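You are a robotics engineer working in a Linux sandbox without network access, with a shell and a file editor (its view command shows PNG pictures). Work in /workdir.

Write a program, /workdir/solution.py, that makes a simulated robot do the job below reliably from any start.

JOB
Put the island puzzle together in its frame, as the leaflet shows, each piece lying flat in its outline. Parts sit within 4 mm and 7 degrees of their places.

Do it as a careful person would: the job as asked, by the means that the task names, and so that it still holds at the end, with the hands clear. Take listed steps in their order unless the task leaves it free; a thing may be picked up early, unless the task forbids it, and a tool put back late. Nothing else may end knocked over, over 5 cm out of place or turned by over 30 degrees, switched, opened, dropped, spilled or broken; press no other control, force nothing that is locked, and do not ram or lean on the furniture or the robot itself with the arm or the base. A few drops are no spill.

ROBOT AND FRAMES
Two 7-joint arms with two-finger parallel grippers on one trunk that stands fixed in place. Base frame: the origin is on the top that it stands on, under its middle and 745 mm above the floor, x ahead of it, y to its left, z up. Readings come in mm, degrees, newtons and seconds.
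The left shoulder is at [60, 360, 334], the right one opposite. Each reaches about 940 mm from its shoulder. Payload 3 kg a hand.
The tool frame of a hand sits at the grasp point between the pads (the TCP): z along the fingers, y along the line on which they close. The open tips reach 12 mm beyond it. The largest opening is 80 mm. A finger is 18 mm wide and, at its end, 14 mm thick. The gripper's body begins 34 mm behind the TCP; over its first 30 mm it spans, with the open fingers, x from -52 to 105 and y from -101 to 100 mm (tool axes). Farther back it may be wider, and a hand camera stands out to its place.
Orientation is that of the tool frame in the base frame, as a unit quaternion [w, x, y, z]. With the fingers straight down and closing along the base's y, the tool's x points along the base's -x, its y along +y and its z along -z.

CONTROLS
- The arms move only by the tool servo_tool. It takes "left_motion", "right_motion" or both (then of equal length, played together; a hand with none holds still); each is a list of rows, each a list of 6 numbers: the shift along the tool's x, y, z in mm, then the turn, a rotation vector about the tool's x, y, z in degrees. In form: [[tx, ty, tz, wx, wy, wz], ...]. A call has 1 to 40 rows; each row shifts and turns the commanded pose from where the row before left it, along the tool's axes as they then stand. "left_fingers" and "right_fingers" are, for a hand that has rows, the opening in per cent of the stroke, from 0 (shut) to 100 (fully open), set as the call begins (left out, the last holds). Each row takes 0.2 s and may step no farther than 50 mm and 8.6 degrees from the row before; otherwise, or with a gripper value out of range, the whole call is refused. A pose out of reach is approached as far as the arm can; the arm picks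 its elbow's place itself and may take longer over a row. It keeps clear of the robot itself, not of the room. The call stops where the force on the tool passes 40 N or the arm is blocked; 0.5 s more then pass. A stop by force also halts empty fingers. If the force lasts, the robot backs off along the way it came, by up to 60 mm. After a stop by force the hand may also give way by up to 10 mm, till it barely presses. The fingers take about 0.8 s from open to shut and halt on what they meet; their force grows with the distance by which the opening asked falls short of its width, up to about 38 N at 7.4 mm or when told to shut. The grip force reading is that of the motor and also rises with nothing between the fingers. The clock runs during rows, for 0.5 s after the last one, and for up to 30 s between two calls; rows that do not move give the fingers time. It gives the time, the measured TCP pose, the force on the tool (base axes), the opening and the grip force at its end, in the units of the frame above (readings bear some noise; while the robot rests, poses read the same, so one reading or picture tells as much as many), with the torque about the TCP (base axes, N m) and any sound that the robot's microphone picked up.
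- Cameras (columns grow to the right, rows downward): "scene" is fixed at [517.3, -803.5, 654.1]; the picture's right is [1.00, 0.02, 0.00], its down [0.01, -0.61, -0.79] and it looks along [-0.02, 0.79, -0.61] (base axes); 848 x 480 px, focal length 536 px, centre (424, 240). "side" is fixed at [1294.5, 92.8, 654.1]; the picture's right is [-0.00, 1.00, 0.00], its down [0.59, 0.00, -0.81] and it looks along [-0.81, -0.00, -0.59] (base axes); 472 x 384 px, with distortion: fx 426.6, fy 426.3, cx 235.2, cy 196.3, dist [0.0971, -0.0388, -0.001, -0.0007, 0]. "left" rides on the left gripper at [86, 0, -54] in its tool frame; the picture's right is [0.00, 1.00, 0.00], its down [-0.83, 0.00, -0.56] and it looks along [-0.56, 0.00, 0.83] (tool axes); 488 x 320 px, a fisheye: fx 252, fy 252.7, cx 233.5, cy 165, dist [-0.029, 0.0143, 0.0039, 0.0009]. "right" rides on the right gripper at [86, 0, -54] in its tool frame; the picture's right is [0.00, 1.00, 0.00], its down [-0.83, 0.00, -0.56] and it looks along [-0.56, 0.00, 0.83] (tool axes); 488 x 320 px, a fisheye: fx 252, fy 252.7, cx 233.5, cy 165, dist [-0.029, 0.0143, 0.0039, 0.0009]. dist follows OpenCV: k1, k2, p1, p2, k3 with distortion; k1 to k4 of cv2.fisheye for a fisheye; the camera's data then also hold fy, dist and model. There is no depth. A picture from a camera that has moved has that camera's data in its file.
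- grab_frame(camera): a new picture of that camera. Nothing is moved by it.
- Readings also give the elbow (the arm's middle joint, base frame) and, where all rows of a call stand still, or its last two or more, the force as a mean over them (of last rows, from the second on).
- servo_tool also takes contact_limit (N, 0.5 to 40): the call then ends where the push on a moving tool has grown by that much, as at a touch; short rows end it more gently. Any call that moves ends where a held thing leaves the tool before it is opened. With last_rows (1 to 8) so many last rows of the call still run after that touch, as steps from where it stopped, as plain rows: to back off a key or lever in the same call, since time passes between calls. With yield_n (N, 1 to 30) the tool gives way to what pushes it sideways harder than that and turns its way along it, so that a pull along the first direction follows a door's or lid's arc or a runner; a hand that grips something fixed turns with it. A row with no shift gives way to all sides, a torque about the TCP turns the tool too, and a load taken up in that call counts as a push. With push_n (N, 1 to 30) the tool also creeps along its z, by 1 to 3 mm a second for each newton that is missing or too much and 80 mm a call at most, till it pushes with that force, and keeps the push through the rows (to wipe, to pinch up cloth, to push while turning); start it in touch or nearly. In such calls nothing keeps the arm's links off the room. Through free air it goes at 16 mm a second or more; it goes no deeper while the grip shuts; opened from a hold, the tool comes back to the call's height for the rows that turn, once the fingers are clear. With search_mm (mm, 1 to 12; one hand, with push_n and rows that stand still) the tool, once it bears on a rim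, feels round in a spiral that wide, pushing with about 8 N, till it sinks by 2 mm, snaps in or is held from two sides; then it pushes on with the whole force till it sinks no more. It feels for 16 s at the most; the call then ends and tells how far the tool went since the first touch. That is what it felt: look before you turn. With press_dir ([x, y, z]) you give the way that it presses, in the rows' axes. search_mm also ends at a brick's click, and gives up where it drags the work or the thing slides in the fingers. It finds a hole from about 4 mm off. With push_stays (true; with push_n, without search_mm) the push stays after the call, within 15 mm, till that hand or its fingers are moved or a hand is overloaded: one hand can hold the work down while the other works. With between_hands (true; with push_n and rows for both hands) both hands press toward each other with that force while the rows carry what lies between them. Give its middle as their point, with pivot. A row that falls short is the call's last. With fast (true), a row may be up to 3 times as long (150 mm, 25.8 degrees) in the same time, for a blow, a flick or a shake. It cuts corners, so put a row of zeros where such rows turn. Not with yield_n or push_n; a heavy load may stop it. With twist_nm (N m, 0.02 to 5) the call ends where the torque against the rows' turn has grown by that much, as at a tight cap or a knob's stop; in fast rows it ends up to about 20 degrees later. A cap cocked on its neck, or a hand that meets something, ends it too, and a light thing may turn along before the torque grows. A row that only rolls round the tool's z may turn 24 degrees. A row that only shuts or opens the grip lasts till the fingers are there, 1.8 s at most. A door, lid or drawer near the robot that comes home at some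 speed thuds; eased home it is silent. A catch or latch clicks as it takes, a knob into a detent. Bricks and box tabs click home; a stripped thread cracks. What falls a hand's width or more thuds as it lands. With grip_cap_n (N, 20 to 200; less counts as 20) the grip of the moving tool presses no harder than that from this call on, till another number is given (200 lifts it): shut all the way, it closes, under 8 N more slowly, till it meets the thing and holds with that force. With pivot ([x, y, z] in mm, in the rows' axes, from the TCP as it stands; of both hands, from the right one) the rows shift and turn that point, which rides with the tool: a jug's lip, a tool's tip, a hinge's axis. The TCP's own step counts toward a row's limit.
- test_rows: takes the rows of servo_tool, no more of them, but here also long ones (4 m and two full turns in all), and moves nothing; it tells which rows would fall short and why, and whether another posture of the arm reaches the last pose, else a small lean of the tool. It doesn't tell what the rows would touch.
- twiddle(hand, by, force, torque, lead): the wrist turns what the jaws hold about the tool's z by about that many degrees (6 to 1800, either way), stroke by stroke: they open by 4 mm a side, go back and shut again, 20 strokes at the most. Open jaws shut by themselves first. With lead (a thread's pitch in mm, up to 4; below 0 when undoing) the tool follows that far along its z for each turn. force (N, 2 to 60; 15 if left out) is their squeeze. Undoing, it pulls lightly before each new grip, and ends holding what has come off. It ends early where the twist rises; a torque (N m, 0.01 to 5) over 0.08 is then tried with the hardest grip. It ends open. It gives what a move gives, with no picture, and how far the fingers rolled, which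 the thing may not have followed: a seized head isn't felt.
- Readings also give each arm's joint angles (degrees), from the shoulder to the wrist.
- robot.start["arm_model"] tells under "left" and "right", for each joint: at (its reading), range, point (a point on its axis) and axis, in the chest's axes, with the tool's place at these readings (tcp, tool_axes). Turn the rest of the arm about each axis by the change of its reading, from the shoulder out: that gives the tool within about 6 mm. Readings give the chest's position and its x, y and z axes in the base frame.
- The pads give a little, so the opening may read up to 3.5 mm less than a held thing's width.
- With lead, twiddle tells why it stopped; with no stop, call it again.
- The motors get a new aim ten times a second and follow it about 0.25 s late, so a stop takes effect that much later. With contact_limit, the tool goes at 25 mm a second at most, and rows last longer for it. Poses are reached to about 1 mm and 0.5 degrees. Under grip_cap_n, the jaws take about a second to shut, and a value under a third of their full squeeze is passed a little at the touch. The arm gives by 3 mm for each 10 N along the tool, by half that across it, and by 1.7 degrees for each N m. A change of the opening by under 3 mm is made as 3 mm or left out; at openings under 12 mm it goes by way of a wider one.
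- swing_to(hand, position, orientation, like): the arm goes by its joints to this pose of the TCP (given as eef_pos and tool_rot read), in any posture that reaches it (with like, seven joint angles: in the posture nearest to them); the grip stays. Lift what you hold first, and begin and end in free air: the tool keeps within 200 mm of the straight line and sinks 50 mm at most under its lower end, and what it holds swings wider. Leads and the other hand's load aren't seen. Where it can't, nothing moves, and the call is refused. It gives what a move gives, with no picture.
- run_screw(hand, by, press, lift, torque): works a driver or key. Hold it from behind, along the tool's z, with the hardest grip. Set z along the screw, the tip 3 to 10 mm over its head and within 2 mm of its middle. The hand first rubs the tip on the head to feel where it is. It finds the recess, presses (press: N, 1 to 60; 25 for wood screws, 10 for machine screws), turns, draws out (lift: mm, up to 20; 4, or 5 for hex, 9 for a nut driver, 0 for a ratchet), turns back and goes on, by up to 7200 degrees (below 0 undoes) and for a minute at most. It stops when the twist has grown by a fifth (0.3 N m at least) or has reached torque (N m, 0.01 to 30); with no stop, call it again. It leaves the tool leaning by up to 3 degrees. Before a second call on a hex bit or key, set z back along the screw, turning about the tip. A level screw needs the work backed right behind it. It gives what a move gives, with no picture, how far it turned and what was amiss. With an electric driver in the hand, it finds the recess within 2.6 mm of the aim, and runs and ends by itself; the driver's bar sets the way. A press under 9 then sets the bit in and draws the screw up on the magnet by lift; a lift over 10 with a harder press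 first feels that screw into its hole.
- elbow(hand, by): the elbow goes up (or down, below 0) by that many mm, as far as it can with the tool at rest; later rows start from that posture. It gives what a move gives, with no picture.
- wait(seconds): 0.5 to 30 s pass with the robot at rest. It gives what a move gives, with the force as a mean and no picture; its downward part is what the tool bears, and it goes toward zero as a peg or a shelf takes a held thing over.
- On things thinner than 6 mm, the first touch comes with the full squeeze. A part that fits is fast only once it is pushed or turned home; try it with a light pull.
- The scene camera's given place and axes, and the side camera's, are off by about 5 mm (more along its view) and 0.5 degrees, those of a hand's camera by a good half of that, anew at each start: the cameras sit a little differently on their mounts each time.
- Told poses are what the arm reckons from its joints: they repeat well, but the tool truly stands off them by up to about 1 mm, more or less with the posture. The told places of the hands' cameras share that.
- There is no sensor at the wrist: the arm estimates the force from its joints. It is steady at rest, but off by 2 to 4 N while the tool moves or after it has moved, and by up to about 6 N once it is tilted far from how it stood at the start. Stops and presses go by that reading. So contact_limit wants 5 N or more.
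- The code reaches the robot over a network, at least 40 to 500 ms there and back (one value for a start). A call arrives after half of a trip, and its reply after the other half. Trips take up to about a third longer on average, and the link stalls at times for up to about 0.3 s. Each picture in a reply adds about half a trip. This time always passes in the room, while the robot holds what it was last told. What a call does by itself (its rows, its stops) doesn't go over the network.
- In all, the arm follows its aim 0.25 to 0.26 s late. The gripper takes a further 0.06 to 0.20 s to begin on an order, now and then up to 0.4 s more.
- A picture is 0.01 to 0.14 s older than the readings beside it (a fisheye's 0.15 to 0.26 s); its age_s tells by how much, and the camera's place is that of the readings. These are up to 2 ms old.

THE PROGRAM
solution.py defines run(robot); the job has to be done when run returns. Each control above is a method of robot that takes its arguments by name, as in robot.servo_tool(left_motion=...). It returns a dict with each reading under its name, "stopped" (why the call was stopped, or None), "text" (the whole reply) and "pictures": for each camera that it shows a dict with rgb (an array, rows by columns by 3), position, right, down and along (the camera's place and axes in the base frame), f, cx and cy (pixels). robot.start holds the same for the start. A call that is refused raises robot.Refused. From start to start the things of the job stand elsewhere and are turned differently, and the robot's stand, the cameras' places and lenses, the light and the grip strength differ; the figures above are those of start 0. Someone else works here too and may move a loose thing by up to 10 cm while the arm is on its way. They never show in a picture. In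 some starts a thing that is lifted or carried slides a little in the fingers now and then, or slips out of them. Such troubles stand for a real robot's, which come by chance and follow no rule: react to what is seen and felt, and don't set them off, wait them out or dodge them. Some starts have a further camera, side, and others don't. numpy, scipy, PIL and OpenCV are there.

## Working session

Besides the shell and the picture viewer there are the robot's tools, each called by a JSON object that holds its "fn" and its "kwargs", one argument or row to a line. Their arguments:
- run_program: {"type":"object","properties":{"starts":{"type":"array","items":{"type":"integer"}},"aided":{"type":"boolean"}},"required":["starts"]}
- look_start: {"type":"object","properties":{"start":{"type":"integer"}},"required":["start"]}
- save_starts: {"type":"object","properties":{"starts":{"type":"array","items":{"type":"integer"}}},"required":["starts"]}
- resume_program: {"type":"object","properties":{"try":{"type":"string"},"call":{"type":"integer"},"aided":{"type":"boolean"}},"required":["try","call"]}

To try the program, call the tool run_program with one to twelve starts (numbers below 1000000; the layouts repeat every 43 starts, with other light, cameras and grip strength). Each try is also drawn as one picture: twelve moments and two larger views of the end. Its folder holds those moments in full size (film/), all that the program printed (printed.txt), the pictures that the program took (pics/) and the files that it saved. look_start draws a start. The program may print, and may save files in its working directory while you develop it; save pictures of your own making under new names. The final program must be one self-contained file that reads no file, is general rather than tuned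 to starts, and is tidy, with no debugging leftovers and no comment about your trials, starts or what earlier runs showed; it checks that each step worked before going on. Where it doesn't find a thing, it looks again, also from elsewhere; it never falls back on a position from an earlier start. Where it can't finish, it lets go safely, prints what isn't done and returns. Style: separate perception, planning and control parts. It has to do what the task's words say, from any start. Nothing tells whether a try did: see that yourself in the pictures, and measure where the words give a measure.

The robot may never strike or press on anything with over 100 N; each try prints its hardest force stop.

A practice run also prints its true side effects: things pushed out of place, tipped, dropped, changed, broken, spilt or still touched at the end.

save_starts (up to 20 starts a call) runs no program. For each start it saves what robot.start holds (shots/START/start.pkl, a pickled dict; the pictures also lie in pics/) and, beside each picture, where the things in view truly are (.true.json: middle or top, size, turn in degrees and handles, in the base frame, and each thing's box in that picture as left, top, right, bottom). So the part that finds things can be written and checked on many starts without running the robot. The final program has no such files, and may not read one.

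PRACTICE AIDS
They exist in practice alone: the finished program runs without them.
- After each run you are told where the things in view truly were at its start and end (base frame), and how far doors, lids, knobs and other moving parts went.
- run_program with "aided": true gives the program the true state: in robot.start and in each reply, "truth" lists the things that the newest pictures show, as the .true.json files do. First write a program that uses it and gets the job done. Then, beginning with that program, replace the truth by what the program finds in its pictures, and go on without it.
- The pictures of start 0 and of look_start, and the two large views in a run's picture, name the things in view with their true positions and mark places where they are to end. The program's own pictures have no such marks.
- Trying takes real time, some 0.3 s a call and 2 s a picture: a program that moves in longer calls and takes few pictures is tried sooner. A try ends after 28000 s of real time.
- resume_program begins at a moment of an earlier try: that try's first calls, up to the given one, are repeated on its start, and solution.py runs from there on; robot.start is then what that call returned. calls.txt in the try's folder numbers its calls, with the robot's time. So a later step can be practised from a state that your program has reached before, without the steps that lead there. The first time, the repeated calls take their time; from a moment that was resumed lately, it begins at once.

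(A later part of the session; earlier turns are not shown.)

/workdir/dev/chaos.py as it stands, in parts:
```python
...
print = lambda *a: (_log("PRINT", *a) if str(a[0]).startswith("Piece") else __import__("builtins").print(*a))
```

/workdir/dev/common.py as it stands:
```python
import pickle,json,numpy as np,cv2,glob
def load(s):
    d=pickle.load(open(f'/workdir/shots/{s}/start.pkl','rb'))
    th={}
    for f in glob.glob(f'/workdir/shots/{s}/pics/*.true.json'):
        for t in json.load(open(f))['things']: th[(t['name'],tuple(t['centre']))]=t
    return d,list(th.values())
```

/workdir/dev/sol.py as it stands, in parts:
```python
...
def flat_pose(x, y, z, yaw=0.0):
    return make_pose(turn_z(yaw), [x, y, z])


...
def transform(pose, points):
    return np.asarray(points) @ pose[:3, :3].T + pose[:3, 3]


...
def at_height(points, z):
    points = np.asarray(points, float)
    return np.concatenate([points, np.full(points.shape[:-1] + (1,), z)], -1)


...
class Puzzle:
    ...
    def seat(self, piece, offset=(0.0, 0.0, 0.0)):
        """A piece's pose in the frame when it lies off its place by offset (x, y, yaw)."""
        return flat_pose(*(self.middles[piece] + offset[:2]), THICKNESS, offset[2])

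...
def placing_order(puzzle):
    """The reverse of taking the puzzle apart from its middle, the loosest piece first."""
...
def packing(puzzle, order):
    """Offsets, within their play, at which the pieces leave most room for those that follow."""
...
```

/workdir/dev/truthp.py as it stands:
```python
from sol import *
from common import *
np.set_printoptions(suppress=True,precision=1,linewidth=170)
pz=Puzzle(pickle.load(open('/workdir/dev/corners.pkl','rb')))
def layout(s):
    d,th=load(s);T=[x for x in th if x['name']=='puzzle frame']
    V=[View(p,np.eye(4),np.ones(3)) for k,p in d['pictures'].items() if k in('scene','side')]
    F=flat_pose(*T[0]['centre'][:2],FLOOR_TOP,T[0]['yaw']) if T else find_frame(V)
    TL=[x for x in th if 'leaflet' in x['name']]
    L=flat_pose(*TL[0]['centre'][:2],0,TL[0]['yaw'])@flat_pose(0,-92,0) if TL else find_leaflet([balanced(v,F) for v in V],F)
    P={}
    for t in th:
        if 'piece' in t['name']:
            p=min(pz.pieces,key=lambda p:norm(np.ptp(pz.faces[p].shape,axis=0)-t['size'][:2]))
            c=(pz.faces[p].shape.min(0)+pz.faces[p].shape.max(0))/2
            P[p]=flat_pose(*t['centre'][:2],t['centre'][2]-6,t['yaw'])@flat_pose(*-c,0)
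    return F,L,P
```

{"fn": "run_program", "kwargs": {
  "starts": [80,123,166,209,47,78,70,55]
}}

```text
start 80: the program ran to its end; ended at 799 s after 433 calls; force stops 0; side effects: none; picture: runs/018_start80/film.png
truly, at the start (base frame, mm): puzzle piece middle [597.0, 230.0, 23.0], turned 25.0 degrees; puzzle piece middle [333.0, -359.0, 23.0], turned 14.0 degrees; puzzle piece middle [308.0, -58.0, 23.0], turned 69.0 degrees; puzzle piece middle [780.0, 204.0, 23.0], turned 140.0 degrees; puzzle piece middle [465.0, -210.0, 23.0], turned -9.0 degrees; puzzle piece middle [363.0, -231.0, 23.0], turned 88.0 degrees; puzzle piece middle [691.0, 251.0, 23.0], turned 71.0 degrees; puzzle piece middle [920.0, 229.0, 21.0], turned 12.0 degrees; puzzle piece middle [189.0, -176.0, 23.0], turned 92.0 degrees; puzzle piece middle [795.0, 312.0, 23.0], turned 108.0 degrees; puzzle piece middle [282.0, -157.0, 23.0], turned 117.0 degrees; puzzle piece middle [224.0, -308.0, 20.0], turned -132.0 degrees; puzzle piece middle [744.0, 77.0, 23.0], turned 53.0 degrees; red work board middle [527.0, 10.0, 5.0], turned 45.0 degrees; puzzle frame middle [509.0, 28.0, 15.0], turned 45.0 degrees; island puzzle leaflet middle [233.0, 192.0, 133.0], turned 34.0 degrees
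truly, at the end (base frame, mm): puzzle piece middle [404.0, 7.0, 28.0], turned 45.0 degrees; puzzle piece middle [444.0, 53.0, 28.0], turned 45.0 degrees; puzzle piece middle [488.0, 85.0, 28.0], turned 45.0 degrees; puzzle piece middle [527.0, 133.0, 28.0], turned 45.0 degrees; puzzle piece middle [449.0, -38.0, 28.0], turned 45.0 degrees; puzzle piece middle [466.0, 8.0, 28.0], turned 45.0 degrees; puzzle piece middle [509.0, 21.0, 28.0], turned 45.0 degrees; puzzle piece middle [544.0, 63.0, 28.0], turned 45.0 degrees; puzzle piece middle [577.0, 99.0, 28.0], turned 45.0 degrees; puzzle piece middle [491.0, -75.0, 28.0], turned 45.0 degrees; puzzle piece middle [525.0, -33.0, 28.0], turned 45.0 degrees; puzzle piece middle [570.0, 5.0, 28.0], turned 45.0 degrees; puzzle piece middle [612.0, 50.0, 28.0], turned 45.0 degrees
Piece 6: it did not arrive with the hand.
The puzzle is complete.
robot s 798.6 real s 1156 views 114 SHORT 1 MISHAP 1 SLID 3 SEEK 0 STAGE 2 worst [2.61 2.41 0.98 0.6 ]

start 123: the program ran to its end; ended at 794 s after 403 calls; force stops 0; side effects: none; picture: runs/018_start123/film.png
truly, at the start (base frame, mm): puzzle piece middle [597.0, 230.0, 23.0], turned 25.0 degrees; puzzle piece middle [333.0, -359.0, 23.0], turned 14.0 degrees; puzzle piece middle [308.0, -58.0, 23.0], turned 69.0 degrees; puzzle piece middle [780.0, 204.0, 23.0], turned 140.0 degrees; puzzle piece middle [465.0, -210.0, 23.0], turned -9.0 degrees; puzzle piece middle [363.0, -231.0, 23.0], turned 88.0 degrees; puzzle piece middle [691.0, 251.0, 23.0], turned 71.0 degrees; puzzle piece middle [920.0, 229.0, 21.0], turned 12.0 degrees; puzzle piece middle [189.0, -176.0, 23.0], turned 92.0 degrees; puzzle piece middle [795.0, 312.0, 23.0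], turned 108.0 degrees; puzzle piece middle [282.0, -157.0, 23.0], turned 117.0 degrees; puzzle piece middle [224.0, -308.0, 20.0], turned -132.0 degrees; puzzle piece middle [744.0, 77.0, 23.0], turned 53.0 degrees; red work board middle [527.0, 10.0, 5.0], turned 45.0 degrees; puzzle frame middle [509.0, 28.0, 15.0], turned 45.0 degrees; island puzzle leaflet middle [233.0, 192.0, 133.0], turned 34.0 degrees
truly, at the end (base frame, mm): puzzle piece middle [404.0, 7.0, 28.0], turned 45.0 degrees; puzzle piece middle [444.0, 53.0, 28.0], turned 45.0 degrees; puzzle piece middle [488.0, 85.0, 28.0], turned 45.0 degrees; puzzle piece middle [527.0, 132.0, 28.0], turned 45.0 degrees; puzzle piece middle [450.0, -39.0, 28.0], turned 45.0 degrees; puzzle piece middle [466.0, 6.0, 28.0], turned 45.0 degrees; puzzle piece middle [509.0, 20.0, 28.0], turned 45.0 degrees; puzzle piece middle [544.0, 62.0, 28.0], turned 45.0 degrees; puzzle piece middle [577.0, 99.0, 28.0], turned 45.0 degrees; puzzle piece middle [491.0, -76.0, 28.0], turned 45.0 degrees; puzzle piece middle [524.0, -33.0, 28.0], turned 45.0 degrees; puzzle piece middle [570.0, 4.0, 28.0], turned 45.0 degrees; puzzle piece middle [612.0, 50.0, 28.0], turned 45.0 degrees
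The puzzle is complete.
robot s 793.4 real s 1141 views 107 SHORT 0 MISHAP 0 SLID 3 SEEK 0 STAGE 2 worst [2.98 2.36 1.07 0.57]

start 166: the program ran to its end; ended at 950 s after 404 calls; force stops 0; side effects: none; picture: runs/018_start166/film.png
truly, at the start (base frame, mm): puzzle piece middle [597.0, 230.0, 23.0], turned 25.0 degrees; puzzle piece middle [333.0, -359.0, 23.0], turned 14.0 degrees; puzzle piece middle [308.0, -58.0, 23.0], turned 69.0 degrees; puzzle piece middle [780.0, 204.0, 23.0], turned 140.0 degrees; puzzle piece middle [465.0, -210.0, 23.0], turned -9.0 degrees; puzzle piece middle [363.0, -231.0, 23.0], turned 88.0 degrees; puzzle piece middle [691.0, 251.0, 23.0], turned 71.0 degrees; puzzle piece middle [920.0, 229.0, 21.0], turned 12.0 degrees; puzzle piece middle [189.0, -176.0, 23.0], turned 92.0 degrees; puzzle piece middle [795.0, 312.0, 23.0], turned 108.0 degrees; puzzle piece middle [282.0, -157.0, 23.0], turned 117.0 degrees; puzzle piece middle [224.0, -308.0, 20.0], turned -132.0 degrees; puzzle piece middle [744.0, 77.0, 23.0], turned 53.0 degrees; puzzle frame middle [509.0, 28.0, 15.0], turned 45.0 degrees; red work board middle [527.0, 10.0, 5.0], turned 45.0 degrees; island puzzle leaflet middle [233.0, 192.0, 133.0], turned 34.0 degrees
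truly, at the end (base frame, mm): puzzle piece middle [403.0, 6.0, 28.0], turned 45.0 degrees; puzzle piece middle [442.0, 51.0, 28.0], turned 45.0 degrees; puzzle piece middle [488.0, 83.0, 28.0], turned 45.0 degrees; puzzle piece middle [527.0, 131.0, 28.0], turned 45.0 degrees; puzzle piece middle [448.0, -40.0, 28.0], turned 45.0 degrees; puzzle piece middle [466.0, 6.0, 28.0], turned 45.0 degrees; puzzle piece middle [510.0, 19.0, 28.0], turned 45.0 degrees; puzzle piece middle [543.0, 62.0, 28.0], turned 45.0 degrees; puzzle piece middle [577.0, 98.0, 28.0], turned 45.0 degrees; puzzle piece middle [490.0, -77.0, 28.0], turned 45.0 degrees; puzzle piece middle [524.0, -34.0, 28.0], turned 45.0 degrees; puzzle piece middle [570.0, 4.0, 28.0], turned 45.0 degrees; puzzle piece middle [611.0, 49.0, 28.0], turned 45.0 degrees
The puzzle is complete.
robot s 949.4 real s 1282 views 106 SHORT 0 MISHAP 0 SLID 0 SEEK 1 STAGE 2 worst [2.01 1.5  1.22 0.59]

start 209: the program ran to its end; ended at 933 s after 442 calls; force stops 0; side effects: none; picture: runs/018_start209/film.png
truly, at the start (base frame, mm): puzzle piece middle [597.0, 230.0, 23.0], turned 25.0 degrees; puzzle piece middle [333.0, -359.0, 23.0], turned 14.0 degrees; puzzle piece middle [308.0, -58.0, 23.0], turned 69.0 degrees; puzzle piece middle [779.0, 204.0, 23.0], turned 140.0 degrees; puzzle piece middle [465.0, -210.0, 23.0], turned -9.0 degrees; puzzle piece middle [363.0, -231.0, 23.0], turned 88.0 degrees; puzzle piece middle [691.0, 251.0, 23.0], turned 71.0 degrees; puzzle piece middle [920.0, 229.0, 21.0], turned 12.0 degrees; puzzle piece middle [189.0, -176.0, 23.0], turned 93.0 degrees; puzzle piece middle [795.0, 312.0, 23.0], turned 108.0 degrees; puzzle piece middle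 [282.0, -156.0, 23.0], turned 117.0 degrees; puzzle piece middle [224.0, -308.0, 20.0], turned -132.0 degrees; puzzle piece middle [744.0, 77.0, 23.0], turned 53.0 degrees; red work board middle [527.0, 11.0, 5.0], turned 45.0 degrees; puzzle frame middle [509.0, 28.0, 15.0], turned 45.0 degrees; island puzzle leaflet middle [233.0, 192.0, 133.0], turned 34.0 degrees
truly, at the end (base frame, mm): puzzle piece middle [403.0, 5.0, 28.0], turned 45.0 degrees; puzzle piece middle [442.0, 50.0, 28.0], turned 45.0 degrees; puzzle piece middle [487.0, 82.0, 28.0], turned 45.0 degrees; puzzle piece middle [527.0, 130.0, 28.0], turned 45.0 degrees; puzzle piece middle [449.0, -41.0, 28.0], turned 45.0 degrees; puzzle piece middle [465.0, 4.0, 28.0], turned 45.0 degrees; puzzle piece middle [509.0, 18.0, 28.0], turned 45.0 degrees; puzzle piece middle [543.0, 61.0, 28.0], turned 45.0 degrees; puzzle piece middle [577.0, 97.0, 28.0], turned 45.0 degrees; puzzle piece middle [490.0, -78.0, 28.0], turned 45.0 degrees; puzzle piece middle [524.0, -36.0, 28.0], turned 45.0 degrees; puzzle piece middle [570.0, 3.0, 28.0], turned 45.0 degrees; puzzle piece middle [611.0, 47.0, 28.0], turned 45.0 degrees
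Piece 8: it has left the fingers.
Piece 6: it did not arrive with the hand.
The puzzle is complete.
robot s 932.7 real s 1274 views 112 SHORT 2 MISHAP 2 SLID 3 SEEK 0 STAGE 2 worst [1.58 1.81 0.75 0.41]

start 47: the program ran to its end; ended at 733 s after 374 calls; force stops 0; side effects: none; picture: runs/018_start47/film.png
truly, at the start (base frame, mm): puzzle piece middle [585.0, 265.0, 23.0], turned -19.0 degrees; puzzle piece middle [330.0, -389.0, 23.0], turned 180.0 degrees; puzzle piece middle [308.0, -58.0, 23.0], turned 69.0 degrees; puzzle piece middle [669.0, 151.0, 23.0], turned 11.0 degrees; puzzle piece middle [520.0, -223.0, 23.0], turned -1.0 degrees; puzzle piece middle [363.0, -231.0, 23.0], turned 88.0 degrees; puzzle piece middle [718.0, 282.0, 23.0], turned -48.0 degrees; puzzle piece middle [830.0, 322.0, 21.0], turned -118.0 degrees; puzzle piece middle [189.0, -176.0, 23.0], turned 92.0 degrees; puzzle piece middle [769.0, 181.0, 23.0], turned 52.0 degrees; puzzle piece middle [282.0, -157.0, 23.0], turned 117.0 degrees; puzzle piece middle [382.0, -129.0, 23.0], turned 1.0 degrees; puzzle piece middle [900.0, 210.0, 23.0], turned 157.0 degrees; red work board middle [527.0, 10.0, 5.0], turned 45.0 degrees; puzzle frame middle [509.0, 28.0, 15.0], turned 45.0 degrees; island puzzle leaflet middle [240.0, 207.0, 133.0], turned 34.0 degrees
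truly, at the end (base frame, mm): puzzle piece middle [403.0, 7.0, 28.0], turned 45.0 degrees; puzzle piece middle [443.0, 53.0, 28.0], turned 45.0 degrees; puzzle piece middle [489.0, 85.0, 28.0], turned 45.0 degrees; puzzle piece middle [527.0, 133.0, 28.0], turned 45.0 degrees; puzzle piece middle [449.0, -39.0, 28.0], turned 45.0 degrees; puzzle piece middle [466.0, 6.0, 28.0], turned 45.0 degrees; puzzle piece middle [509.0, 21.0, 28.0], turned 45.0 degrees; puzzle piece middle [543.0, 63.0, 28.0], turned 45.0 degrees; puzzle piece middle [577.0, 99.0, 28.0], turned 45.0 degrees; puzzle piece middle [490.0, -75.0, 28.0], turned 45.0 degrees; puzzle piece middle [525.0, -33.0, 28.0], turned 45.0 degrees; puzzle piece middle [570.0, 5.0, 28.0], turned 45.0 degrees; puzzle piece middle [611.0, 50.0, 28.0], turned 45.0 degrees
The puzzle is complete.
robot s 732.8 real s 1046 views 101 SHORT 1 MISHAP 0 SLID 1 SEEK 0 STAGE 1 worst [1.83 1.47 0.74 0.4 ]

start 78: the program ran to its end; ended at 747 s after 384 calls; force stops 0; side effects: none; picture: runs/018_start78/film.png
truly, at the start (base frame, mm): puzzle piece middle [526.0, 230.0, 23.0], turned 25.0 degrees; puzzle piece middle [253.0, -399.0, 21.0], turned -146.0 degrees; puzzle piece middle [238.0, -58.0, 23.0], turned 69.0 degrees; puzzle piece middle [598.0, 315.0, 23.0], turned 108.0 degrees; puzzle piece middle [476.0, -168.0, 23.0], turned 41.0 degrees; puzzle piece middle [292.0, -231.0, 23.0], turned 88.0 degrees; puzzle piece middle [764.0, 314.0, 21.0], turned -27.0 degrees; puzzle piece middle [819.0, 201.0, 23.0], turned 68.0 degrees; puzzle piece middle [110.0, -144.0, 23.0], turned 132.0 degrees; puzzle piece middle [630.0, 180.0, 23.0], turned -134.0 degrees; puzzle piece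 middle [211.0, -157.0, 23.0], turned 117.0 degrees; puzzle piece middle [182.0, -303.0, 23.0], turned 148.0 degrees; puzzle piece middle [703.0, 78.0, 23.0], turned -136.0 degrees; puzzle frame middle [438.0, 28.0, 15.0], turned 45.0 degrees; red work board middle [456.0, 11.0, 5.0], turned 45.0 degrees; island puzzle leaflet middle [285.0, 238.0, 133.0], turned 45.0 degrees
truly, at the end (base frame, mm): puzzle piece middle [332.0, 7.0, 28.0], turned 45.0 degrees; puzzle piece middle [372.0, 53.0, 28.0], turned 45.0 degrees; puzzle piece middle [416.0, 84.0, 28.0], turned 45.0 degrees; puzzle piece middle [456.0, 132.0, 28.0], turned 45.0 degrees; puzzle piece middle [378.0, -39.0, 28.0], turned 45.0 degrees; puzzle piece middle [395.0, 7.0, 28.0], turned 45.0 degrees; puzzle piece middle [438.0, 20.0, 28.0], turned 45.0 degrees; puzzle piece middle [471.0, 63.0, 28.0], turned 45.0 degrees; puzzle piece middle [506.0, 99.0, 28.0], turned 45.0 degrees; puzzle piece middle [419.0, -75.0, 28.0], turned 45.0 degrees; puzzle piece middle [453.0, -33.0, 28.0], turned 45.0 degrees; puzzle piece middle [498.0, 4.0, 28.0], turned 45.0 degrees; puzzle piece middle [540.0, 50.0, 28.0], turned 45.0 degrees
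The puzzle is complete.
robot s 747.0 real s 1091 views 105 SHORT 0 MISHAP 0 SLID 4 SEEK 0 STAGE 2 worst [2.49 1.22 0.67 0.45]

start 70: the program ran to its end; ended at 719 s after 375 calls; force stops 0; side effects: none; picture: runs/018_start70/film.png
truly, at the start (base frame, mm): puzzle piece middle [651.0, 298.0, 23.0], turned -172.0 degrees; puzzle piece middle [219.0, -447.0, 14.0], turned -143.0 degrees; puzzle piece middle [273.0, -93.0, 23.0], turned 69.0 degrees; puzzle piece middle [561.0, 217.0, 23.0], turned 46.0 degrees; puzzle piece middle [600.0, -100.0, 23.0], turned -50.0 degrees; puzzle piece middle [537.0, -193.0, 23.0], turned -71.0 degrees; puzzle piece middle [700.0, 186.0, 23.0], turned -143.0 degrees; puzzle piece middle [840.0, 141.0, 23.0], turned -48.0 degrees; puzzle piece middle [154.0, -212.0, 23.0], turned 92.0 degrees; puzzle piece middle [765.0, 256.0, 23.0], turned 128.0 degrees; puzzle piece middle [246.0, -192.0, 23.0], turned 117.0 degrees; puzzle piece middle [278.0, -315.0, 23.0], turned -63.0 degrees; puzzle piece middle [709.0, 42.0, 23.0], turned 53.0 degrees; red work board middle [491.0, -25.0, 5.0], turned 45.0 degrees; puzzle frame middle [474.0, -7.0, 15.0], turned 45.0 degrees; island puzzle leaflet middle [348.0, 294.0, 133.0], turned 34.0 degrees
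truly, at the end (base frame, mm): puzzle piece middle [368.0, -29.0, 28.0], turned 45.0 degrees; puzzle piece middle [407.0, 17.0, 28.0], turned 45.0 degrees; puzzle piece middle [452.0, 49.0, 28.0], turned 45.0 degrees; puzzle piece middle [492.0, 97.0, 28.0], turned 45.0 degrees; puzzle piece middle [414.0, -74.0, 28.0], turned 45.0 degrees; puzzle piece middle [430.0, -29.0, 28.0], turned 45.0 degrees; puzzle piece middle [474.0, -14.0, 28.0], turned 45.0 degrees; puzzle piece middle [508.0, 27.0, 28.0], turned 45.0 degrees; puzzle piece middle [541.0, 63.0, 28.0], turned 45.0 degrees; puzzle piece middle [455.0, -111.0, 28.0], turned 45.0 degrees; puzzle piece middle [489.0, -69.0, 28.0], turned 45.0 degrees; puzzle piece middle [534.0, -31.0, 28.0], turned 45.0 degrees; puzzle piece middle [576.0, 14.0, 28.0], turned 45.0 degrees
The puzzle is complete.
robot s 719.0 real s 1045 views 100 SHORT 0 MISHAP 0 SLID 0 SEEK 0 STAGE 1 worst [1.59 1.6  0.59 0.39]

start 55: the program ran to its end; ended at 851 s after 368 calls; force stops 0; side effects: none; picture: runs/018_start55/film.png
truly, at the start (base frame, mm): puzzle piece middle [632.0, 265.0, 23.0], turned 25.0 degrees; puzzle piece middle [319.0, -385.0, 14.0], turned -47.0 degrees; puzzle piece middle [263.0, -35.0, 23.0], turned -145.0 degrees; puzzle piece middle [704.0, 186.0, 23.0], turned 11.0 degrees; puzzle piece middle [492.0, -201.0, 23.0], turned 98.0 degrees; puzzle piece middle [418.0, -280.0, 23.0], turned 99.0 degrees; puzzle piece middle [786.0, 366.0, 23.0], turned 85.0 degrees; puzzle piece middle [874.0, 171.0, 23.0], turned -34.0 degrees; puzzle piece middle [233.0, -155.0, 23.0], turned 48.0 degrees; puzzle piece middle [804.0, 216.0, 23.0], turned 52.0 degrees; puzzle piece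 middle [317.0, -121.0, 23.0], turned 117.0 degrees; puzzle piece middle [418.0, -93.0, 23.0], turned 1.0 degrees; puzzle piece middle [780.0, 113.0, 23.0], turned 53.0 degrees; island puzzle leaflet middle [371.0, 344.0, 133.0], turned 36.0 degrees; puzzle frame middle [544.0, 64.0, 15.0], turned 45.0 degrees; red work board middle [562.0, 46.0, 5.0], turned 45.0 degrees
truly, at the end (base frame, mm): puzzle piece middle [439.0, 42.0, 28.0], turned 45.0 degrees; puzzle piece middle [478.0, 88.0, 28.0], turned 45.0 degrees; puzzle piece middle [523.0, 120.0, 28.0], turned 45.0 degrees; puzzle piece middle [562.0, 168.0, 28.0], turned 45.0 degrees; puzzle piece middle [484.0, -4.0, 28.0], turned 45.0 degrees; puzzle piece middle [501.0, 41.0, 28.0], turned 45.0 degrees; puzzle piece middle [544.0, 57.0, 28.0], turned 45.0 degrees; puzzle piece middle [579.0, 98.0, 28.0], turned 45.0 degrees; puzzle piece middle [612.0, 134.0, 28.0], turned 45.0 degrees; puzzle piece middle [526.0, -40.0, 28.0], turned 45.0 degrees; puzzle piece middle [559.0, 2.0, 28.0], turned 45.0 degrees; puzzle piece middle [605.0, 40.0, 28.0], turned 45.0 degrees; puzzle piece middle [646.0, 85.0, 28.0], turned 45.0 degrees
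The puzzle is complete.
robot s 850.6 real s 1175 views 99 SHORT 1 MISHAP 0 SLID 0 SEEK 0 STAGE 0 worst [1.64 1.49 0.55 0.54]
```

```bash
cd /workdir/dev && export OMP_NUM_THREADS=1 OPENBLAS_NUM_THREADS=1 && cat > off.py <<'E'
from truthp import *
N=np.array([transform(pz.seat(p),[*(pz.faces[p].shape.min(0)+pz.faces[p].shape.max(0))/2,0])[:2] for p in pz.pieces])
def off(name,F,xy):
    l=transform(inv(flat_pose(F[0],F[1],0,F[2])),at_height(np.reshape(xy,(-1,2)),0))[:,:2];k=cdist(l,N).argmin(1);d=np.zeros((13,2));d[k]=l-N[k]
    print(name,len(set(k)),'max',norm(d,axis=1).max().round(1),'mean',d.mean(0),norm(d,axis=1));return d
if __name__=='__main__':
    F=(509,28.3,45)
    print(off(80,F,[404,7,444,53,488,85,527,133,449,-38,466,8,509,21,544,63,577,99,491,-75,525,-33,570,5,612,50]).T)
    print(off(123,F,[404,7,444,53,488,85,527,132,450,-39,466,6,509,20,544,62,577,99,491,-76,524,-33,570,4,612,50]).T)
    off(166,F,[403,6,442,51,488,83,527,131,448,-40,466,6,510,19,543,62,577,98,490,-77,524,-34,570,4,611,49])
    off(209,F,[403,5,442,50,487,82,527,130,449,-41,465,4,509,18,543,61,577,97,490,-78,524,-36,570,3,611,47])
    off(47,F,[403,7,443,53,489,85,527,133,449,-39,466,6,509,21,543,63,577,99,490,-75,525,-33,570,5,611,50])
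    o=placing_order(pz);print(o);print(packing(pz,o)[:,:2].T)
E
python3 off.py; cd ../runs; for s in 80 123; do grep " error \|calib" 018_start$s/log.txt | tail -28 | cut -c1-130; grep "  seat" 018_start$s/log.txt; done
```

```text
80 13 max 2.1 mean [ 0.  -0.2] [0.2 0.8 0.2 1.6 0.9 1.1 0.8 0.8 1.8 2.1 0.9 1.2 1.9]
[[-0.2 -0.1 -0.1 -0.4 -0.7  1.1  0.2  0.7 -1.7  0.3  0.6  0.5  0.3]
 [-0.2  0.8  0.2  1.5 -0.5 -0.2  0.8  0.4 -0.6 -2.1  0.6 -1.  -1.9]]
123 13 max 2.8 mean [-0.4 -0.6] [1.2 0.6 0.2 1.9 1.4 1.1 0.5 0.8 2.8 2.8 0.1 1.2 1.9]
[[-0.9 -0.1 -0.1 -1.9 -1.4  1.1 -0.5  0.7 -2.4 -0.4 -0.1  0.5  0.3]
 [-0.9 -0.6  0.2  0.1  0.2 -0.2  0.1  0.4 -1.3 -2.8 -0.1 -1.  -1.9]]
166 13 max 2.8 mean [-1.4 -0.9] [2.5 2.2 1.5 1.9 2.2 1.7 1.4 1.3 2.8 2.3 1.1 1.4 2.6]
209 13 max 4.0 mean [-2.4 -1.6] [3.4 2.6 2.3 4.  4.  2.6 2.3 2.4 3.7 3.3 2.1 3.4 3.5]
47 13 max 1.9 mean [-0.3 -0.1] [1.  0.8 1.2 1.9 0.9 0.7 0.8 1.4 1.8 1.4 0.9 0.4 1.9]
[2, 1, 0, 4, 8, 11, 12, 10, 5, 7, 9, 3, 6]
[[-0.5 -0.5 -0.5 -1.5 -0.7  0.5  0.   0.3 -1.5 -0.1  0.5  0.5  0.5]
 [-0.5 -0.1  0.5  0.9 -0.5  0.5  0.   0.5 -0.5 -1.5  0.5 -0.5 -1.5]]
[   64.2 v9] calib [3.11 0.17 0.84 0.01 0.29 0.04] [509.25  27.89  14.    45.19   0.  ] 0.16
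[   68.2 v10] calib [ 3.28  0.07  0.87 -0.02  0.25  0.04] [509.27  27.88  14.    45.18   0.  ] 0.18
[  781.1 v112] error 2 None
[  781.1 v112] error 1 None
[  781.1 v112] error 0 None
[  781.1 v112] error 4 None
[  781.1 v112] error 8 None
[  781.1 v112] error 11 None
[  781.1 v112] error 12 None
[  781.1 v112] error 10 None
[  781.1 v112] error 5 None
[  781.1 v112] error 7 None
[  781.1 v112] error 9 None
[  781.1 v112] error 3 None
[  781.1 v112] error 6 None
[  792.5 v113] error 2 [ 0.15 -0.39  0.67  0.09]
[  792.5 v113] error 1 [ 0.31  0.82  0.7  -0.24]
[  792.5 v113] error 0 [-0.39  0.23 -0.09 -0.21]
[  792.5 v113] error 4 [-1.36 -0.19  0.14  0.09]
[  792.5 v113] error 8 [-2.61 -0.17  0.98  0.38]
[  792.5 v113] error 11 [ 0.24 -0.23 -0.28  0.32]
[  792.5 v113] error 12 [-0.04 -1.57  0.6   0.27]
[  792.5 v113] error 10 [-0.2  -0.15  0.74  0.14]
[  792.5 v113] error 5 [ 0.33 -0.26  0.42  0.15]
[  792.5 v113] error 7 [ 0.85  0.02  0.21 -0.45]
[  792.5 v113] error 9 [-0.52 -2.41  0.02  0.25]
[  792.5 v113] error 3 [-0.88  1.04  0.17  0.6 ]
[  792.5 v113] error 6 [-0.01  1.08 -0.1   0.02]
[  213.3 v28]   seat 2 [-0.5  -0.26 -0.76] want [-0.5  0.5] 0.54 1.0
[  249.8 v34]   seat 1 [-0.04  0.72 -0.75] want [-0.5  -0.13] 0.64 1.0
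[  291.3 v40]   seat 0 [-0.57 -0.06 -0.43] want [-0.5 -0.5] 0.63 1.0
[  329.6 v46]   seat 4 [-0.55 -0.39 -0.35] want [-0.67 -0.5 ] 0.75 1.0
[  405.7 v55]   seat 8 [-1.67 -0.46  0.21] want [-1.5 -0.5] 0.69 1.0
[  441.7 v61]   seat 11 [-0.31 -0.4  -0.08] want [ 0.5 -0.5] 0.65 1.0
[  486.5 v67]   seat 12 [ 0.08 -1.78  0.04] want [ 0.5 -1.5] 0.62 1.0
[  523.2 v73]   seat 10 [ 0.53  0.12 -0.16] want [0.5 0.5] 0.59 1.0
[  560.3 v79]   seat 5 [0.29 0.24 0.39] want [0.47 0.5 ] 0.61 1.0
[  596.0 v85]   seat 7 [ 0.58  0.23 -0.41] want [0.31 0.5 ] 0.68 1.0
[  673.1 v95]   seat 9 [-0.46 -2.4   0.31] want [-0.12 -1.5 ] 0.71 1.0
[  710.7 v101]   seat 3 [-1.08  1.01  0.27] want [-1.5  0.9] 0.82 1.0
[  777.1 v111]   seat 6 [-0.01  1.09 -0.2 ] want [0. 0.] 0.9 1.0
[  781.1 v112]   seat 2 [-0.15 -0.46 -0.26] want [-0.5  0.5] 0.75 1.0
[  781.1 v112]   seat 1 [-0.1   0.55 -0.11] want [-0.5  -0.13] 0.84 1.0
[  781.1 v112]   seat 0 [-0.38  0.29 -0.29] want [-0.5 -0.5] 0.65 1.0
[  781.1 v112]   seat 4 [-1.51 -0.27  0.1 ] want [-0.67 -0.5 ] 0.74 1.0
[  781.1 v112]   seat 8 [-2.35 -0.8   0.91] want [-1.5 -0.5] 0.82 1.0
[  781.1 v112]   seat 11 [ 0.1  -0.06  0.35] want [ 0.5 -0.5] 0.74 1.0
[  781.1 v112]   seat 12 [ 0.24 -1.78  0.3 ] want [ 0.5 -1.5] 0.83 1.0
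[  781.1 v112]   seat 10 [-0.01 -0.21 -0.13] want [0.5 0.5] 0.71 1.0
[  781.1 v112]   seat 5 [-0.11 -0.28  0.41] want [0.47 0.5 ] 0.73 1.0
[  781.1 v112]   seat 7 [ 1.05 -0.01 -0.9 ] want [0.31 0.5 ] 0.8 1.0
[  781.1 v112]   seat 9 [-0.49 -2.42  0.14] want [-0.12 -1.5 ] 0.81 1.0
[  781.1 v112]   seat 3 [-0.86  0.98  0.66] want [-1.5  0.9] 0.78 1.0
[  781.1 v112]   seat 6 [-0.01  1.12  0.03] want [0. 0.] 0.86 1.0
[  792.5 v113]   seat 2 [-0.15 -0.45 -0.24] want [-0.5  0.5] 0.75 1.0
[  792.5 v113]   seat 2 [-0.08  0.01  0.42] want [-0.5  0.5] 0.82 1.0
[  792.5 v113]   seat 1 [-0.1   0.56 -0.12] want [-0.5  -0.13] 0.84 1.0
[  792.5 v113]   seat 1 [ 0.15  1.05 -0.35] want [-0.5  -0.13] 0.86 1.0
[  792.5 v113]   seat 0 [-0.39  0.29 -0.29] want [-0.5 -0.5] 0.65 1.0
[  792.5 v113]   seat 0 [-0.32  0.22 -0.12] want [-0.5 -0.5] 0.64 1.0
[  792.5 v113]   seat 4 [-1.52 -0.28  0.1 ] want [-0.67 -0.5 ] 0.74 1.0
[  792.5 v113]   seat 4 [-1.25 -0.18  0.08] want [-0.67 -0.5 ] 0.75 1.0
[  792.5 v113]   seat 8 [-2.34 -0.8   0.94] want [-1.5 -0.5] 0.82 1.0
[  792.5 v113]   seat 8 [-2.63 -0.08 -0.18] want [-1.5 -0.5] 0.7 1.0
[  792.5 v113]   seat 11 [ 0.1  -0.06  0.37] want [ 0.5 -0.5] 0.74 1.0
[  792.5 v113]   seat 11 [ 0.17 -0.26  0.28] want [ 0.5 -0.5] 0.79 1.0
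[  792.5 v113]   seat 12 [ 0.25 -1.78  0.31] want [ 0.5 -1.5] 0.83 1.0
[  792.5 v113]   seat 12 [ 0.18 -1.35  0.23] want [ 0.5 -1.5] 0.88 1.0
[  792.5 v113]   seat 10 [-0.02 -0.21 -0.12] want [0.5 0.5] 0.71 1.0
[  792.5 v113]   seat 10 [0.17 0.31 0.41] want [0.5 0.5] 0.8 1.0
[  792.5 v113]   seat 5 [-0.1  -0.28  0.4 ] want [0.47 0.5 ] 0.73 1.0
[  792.5 v113]   seat 5 [ 0.64 -0.01 -0.1 ] want [0.47 0.5 ] 0.74 1.0
[  792.5 v113]   seat 7 [ 1.04 -0.01 -0.89] want [0.31 0.5 ] 0.8 1.0
[  792.5 v113]   seat 7 [ 0.71  0.15 -0.01] want [0.31 0.5 ] 0.85 1.0
[  792.5 v113]   seat 9 [-0.49 -2.41  0.14] want [-0.12 -1.5 ] 0.81 1.0
[  792.5 v113]   seat 9 [-0.54 -2.4   0.37] want [-0.12 -1.5 ] 0.76 1.0
[  792.5 v113]   seat 3 [-0.86  0.99  0.65] want [-1.5  0.9] 0.78 1.0
[  792.5 v113]   seat 3 [-0.98  1.11  0.55] want [-1.5  0.9] 0.77 1.0
[  792.5 v113]   seat 6 [-0.01  1.12  0.02] want [0. 0.] 0.86 1.0
[  792.5 v113]   seat 6 [-0.01  1.05  0.02] want [0. 0.] 0.7 1.0
[   72.3 v9] calib [ 5.56 -0.07  0.17 -0.11  0.19  0.07] [509.12  28.33  14.    44.67   0.  ] 0.17
[   76.5 v10] calib [ 5.35  0.09  0.15 -0.09  0.25  0.09] [509.18  28.26  14.    44.66   0.  ] 0.2
[  776.7 v105] error 1 None
[  776.7 v105] error 0 None
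[  776.7 v105] error 2 None
[  776.7 v105] error 4 None
[  776.7 v105] error 8 None
[  776.7 v105] error 11 None
[  776.7 v105] error 12 None
[  776.7 v105] error 10 None
[  776.7 v105] error 5 None
[  776.7 v105] error 7 None
[  776.7 v105] error 9 None
[  776.7 v105] error 3 None
[  776.7 v105] error 6 None
[  787.4 v106] error 1 [ 0.25 -0.18  0.86 -0.26]
[  787.4 v106] error 0 [ 0.    0.05  0.46 -0.55]
[  787.4 v106] error 2 [-0.39  0.23 -0.27  0.39]
[  787.4 v106] error 4 [-1.61  0.07 -0.02  0.18]
[  787.4 v106] error 8 [-2.98 -0.18  1.07  0.19]
[  787.4 v106] error 11 [ 0.25 -0.11 -0.01  0.57]
[  787.4 v106] error 12 [-0.   -1.52  0.42  0.12]
[  787.4 v106] error 10 [-0.12 -0.2   0.2  -0.01]
[  787.4 v106] error 5 [ 0.55 -0.31  0.61  0.24]
[  787.4 v106] error 7 [ 0.74 -0.02  0.24 -0.5 ]
[  787.4 v106] error 9 [-0.58 -2.36 -0.12 -0.06]
[  787.4 v106] error 3 [-1.66  0.68  0.01 -0.33]
[  787.4 v106] error 6 [-0.8   0.04  0.22 -0.19]
[  198.6 v23]   seat 1 [-0.1  -0.12  0.  ] want [-0.5  0.5] 0.52 1.0
[  237.1 v29]   seat 0 [-0.21 -0.08 -1.17] want [-0.5  -0.14] 0.6 1.0
[  281.6 v35]   seat 2 [-0.46 -0.28 -0.48] want [-0.5 -0.5] 0.6 1.0
[  322.0 v41]   seat 4 [ 0.17 -0.34 -0.02] want [-0.67 -0.5 ] 0.76 1.0
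[  400.7 v50]   seat 8 [-1.66 -0.62  0.05] want [-1.5 -0.5] 0.67 1.0
[  453.3 v58]   seat 11 [ 0.25 -0.57 -0.55] want [ 0.5 -0.5] 0.66 1.0
[  495.3 v64]   seat 12 [ 0.03 -1.81 -0.04] want [ 0.5 -1.5] 0.57 1.0
[  533.7 v70]   seat 10 [ 0.47 -0.01 -0.14] want [0.5 0.5] 0.53 1.0
[  573.7 v76]   seat 5 [0.4  0.15 0.49] want [0.47 0.5 ] 0.7 1.0
[  613.1 v82]   seat 7 [ 0.44  0.32 -0.26] want [0.31 0.5 ] 0.75 1.0
[  694.9 v92]   seat 9 [-0.5  -2.16  0.15] want [-0.12 -1.5 ] 0.7 1.0
[  733.5 v98]   seat 3 [-1.55  0.35  0.28] want [-1.5  0.9] 0.83 1.0
[  772.7 v104]   seat 6 [-0.68  0.05 -0.15] want [0. 0.] 0.86 1.0
[  776.7 v105]   seat 1 [-0.15 -0.27 -0.36] want [-0.5  0.5] 0.77 1.0
[  776.7 v105]   seat 0 [-0.25 -0.12 -0.53] want [-0.5  -0.14] 0.75 1.0
[  776.7 v105]   seat 2 [-0.28  0.41  0.45] want [-0.5 -0.5] 0.66 1.0
[  776.7 v105]   seat 4 [-1.68  0.09  0.49] want [-0.67 -0.5 ] 0.81 1.0
[  776.7 v105]   seat 8 [-2.7  -0.87  0.83] want [-1.5 -0.5] 0.88 1.0
[  776.7 v105]   seat 11 [ 0.18 -0.13  0.63] want [ 0.5 -0.5] 0.73 1.0
[  776.7 v105]   seat 12 [ 0.23 -1.67  0.13] want [ 0.5 -1.5] 0.84 1.0
[  776.7 v105]   seat 10 [-0.07 -0.22 -0.04] want [0.5 0.5] 0.7 1.0
[  776.7 v105]   seat 5 [ 0.1  -0.33  0.52] want [0.47 0.5 ] 0.69 1.0
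[  776.7 v105]   seat 7 [ 0.9  -0.05 -0.81] want [0.31 0.5 ] 0.76 1.0
[  776.7 v105]   seat 9 [-0.54 -2.32 -0.11] want [-0.12 -1.5 ] 0.82 1.0
[  776.7 v105]   seat 3 [-1.65  0.68 -0.34] want [-1.5  0.9] 0.85 1.0
[  776.7 v105]   seat 6 [-0.77 -0.05 -0.05] want [0. 0.] 0.85 1.0
[  787.4 v106]   seat 1 [-0.15 -0.26 -0.34] want [-0.5  0.5] 0.77 1.0
[  787.4 v106]   seat 1 [-0.07  0.35 -0.18] want [-0.5  0.5] 0.78 1.0
[  787.4 v106]   seat 0 [-0.25 -0.12 -0.5 ] want [-0.5  -0.14] 0.75 1.0
[  787.4 v106]   seat 0 [-0.14  0.2  -0.6 ] want [-0.5  -0.14] 0.8 1.0
[  787.4 v106]   seat 2 [-0.27  0.4   0.45] want [-0.5 -0.5] 0.66 1.0
[  787.4 v106]   seat 2 [-0.29  0.21  0.33] want [-0.5 -0.5] 0.67 1.0
[  787.4 v106]   seat 4 [-1.66  0.09  0.43] want [-0.67 -0.5 ] 0.82 1.0
[  787.4 v106]   seat 4 [-1.55  0.07 -0.07] want [-0.67 -0.5 ] 0.78 1.0
[  787.4 v106]   seat 8 [-2.71 -0.87  0.84] want [-1.5 -0.5] 0.89 1.0
[  787.4 v106]   seat 8 [-3.   -0.1  -0.46] want [-1.5 -0.5] 0.7 1.0
[  787.4 v106]   seat 11 [ 0.19 -0.1   0.7 ] want [ 0.5 -0.5] 0.73 1.0
[  787.4 v106]   seat 11 [ 0.3  -0.11  0.44] want [ 0.5 -0.5] 0.77 1.0
[  787.4 v106]   seat 12 [ 0.22 -1.67  0.13] want [ 0.5 -1.5] 0.84 1.0
[  787.4 v106]   seat 12 [ 0.13 -1.37  0.1 ] want [ 0.5 -1.5] 0.87 1.0
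[  787.4 v106]   seat 10 [-0.07 -0.22 -0.05] want [0.5 0.5] 0.7 1.0
[  787.4 v106]   seat 10 [-0.03 -0.08  0.03] want [0.5 0.5] 0.79 1.0
[  787.4 v106]   seat 5 [ 0.09 -0.33  0.52] want [0.47 0.5 ] 0.69 1.0
[  787.4 v106]   seat 5 [ 0.85  0.07 -0.04] want [0.47 0.5 ] 0.81 1.0
[  787.4 v106]   seat 7 [ 0.89 -0.05 -0.8 ] want [0.31 0.5 ] 0.76 1.0
[  787.4 v106]   seat 7 [ 0.63  0.13 -0.2 ] want [0.31 0.5 ] 0.84 1.0
[  787.4 v106]   seat 9 [-0.54 -2.32 -0.1 ] want [-0.12 -1.5 ] 0.82 1.0
[  787.4 v106]   seat 9 [-0.67 -2.4  -0.01] want [-0.12 -1.5 ] 0.78 1.0
[  787.4 v106]   seat 3 [-1.65  0.68 -0.35] want [-1.5  0.9] 0.85 1.0
[  787.4 v106]   seat 3 [-1.67  0.68 -0.3 ] want [-1.5  0.9] 0.81 1.0
[  787.4 v106]   seat 6 [-0.76 -0.05 -0.04] want [0. 0.] 0.85 1.0
[  787.4 v106]   seat 6 [-0.86  0.11 -0.33] want [0. 0.] 0.78 1.0
```

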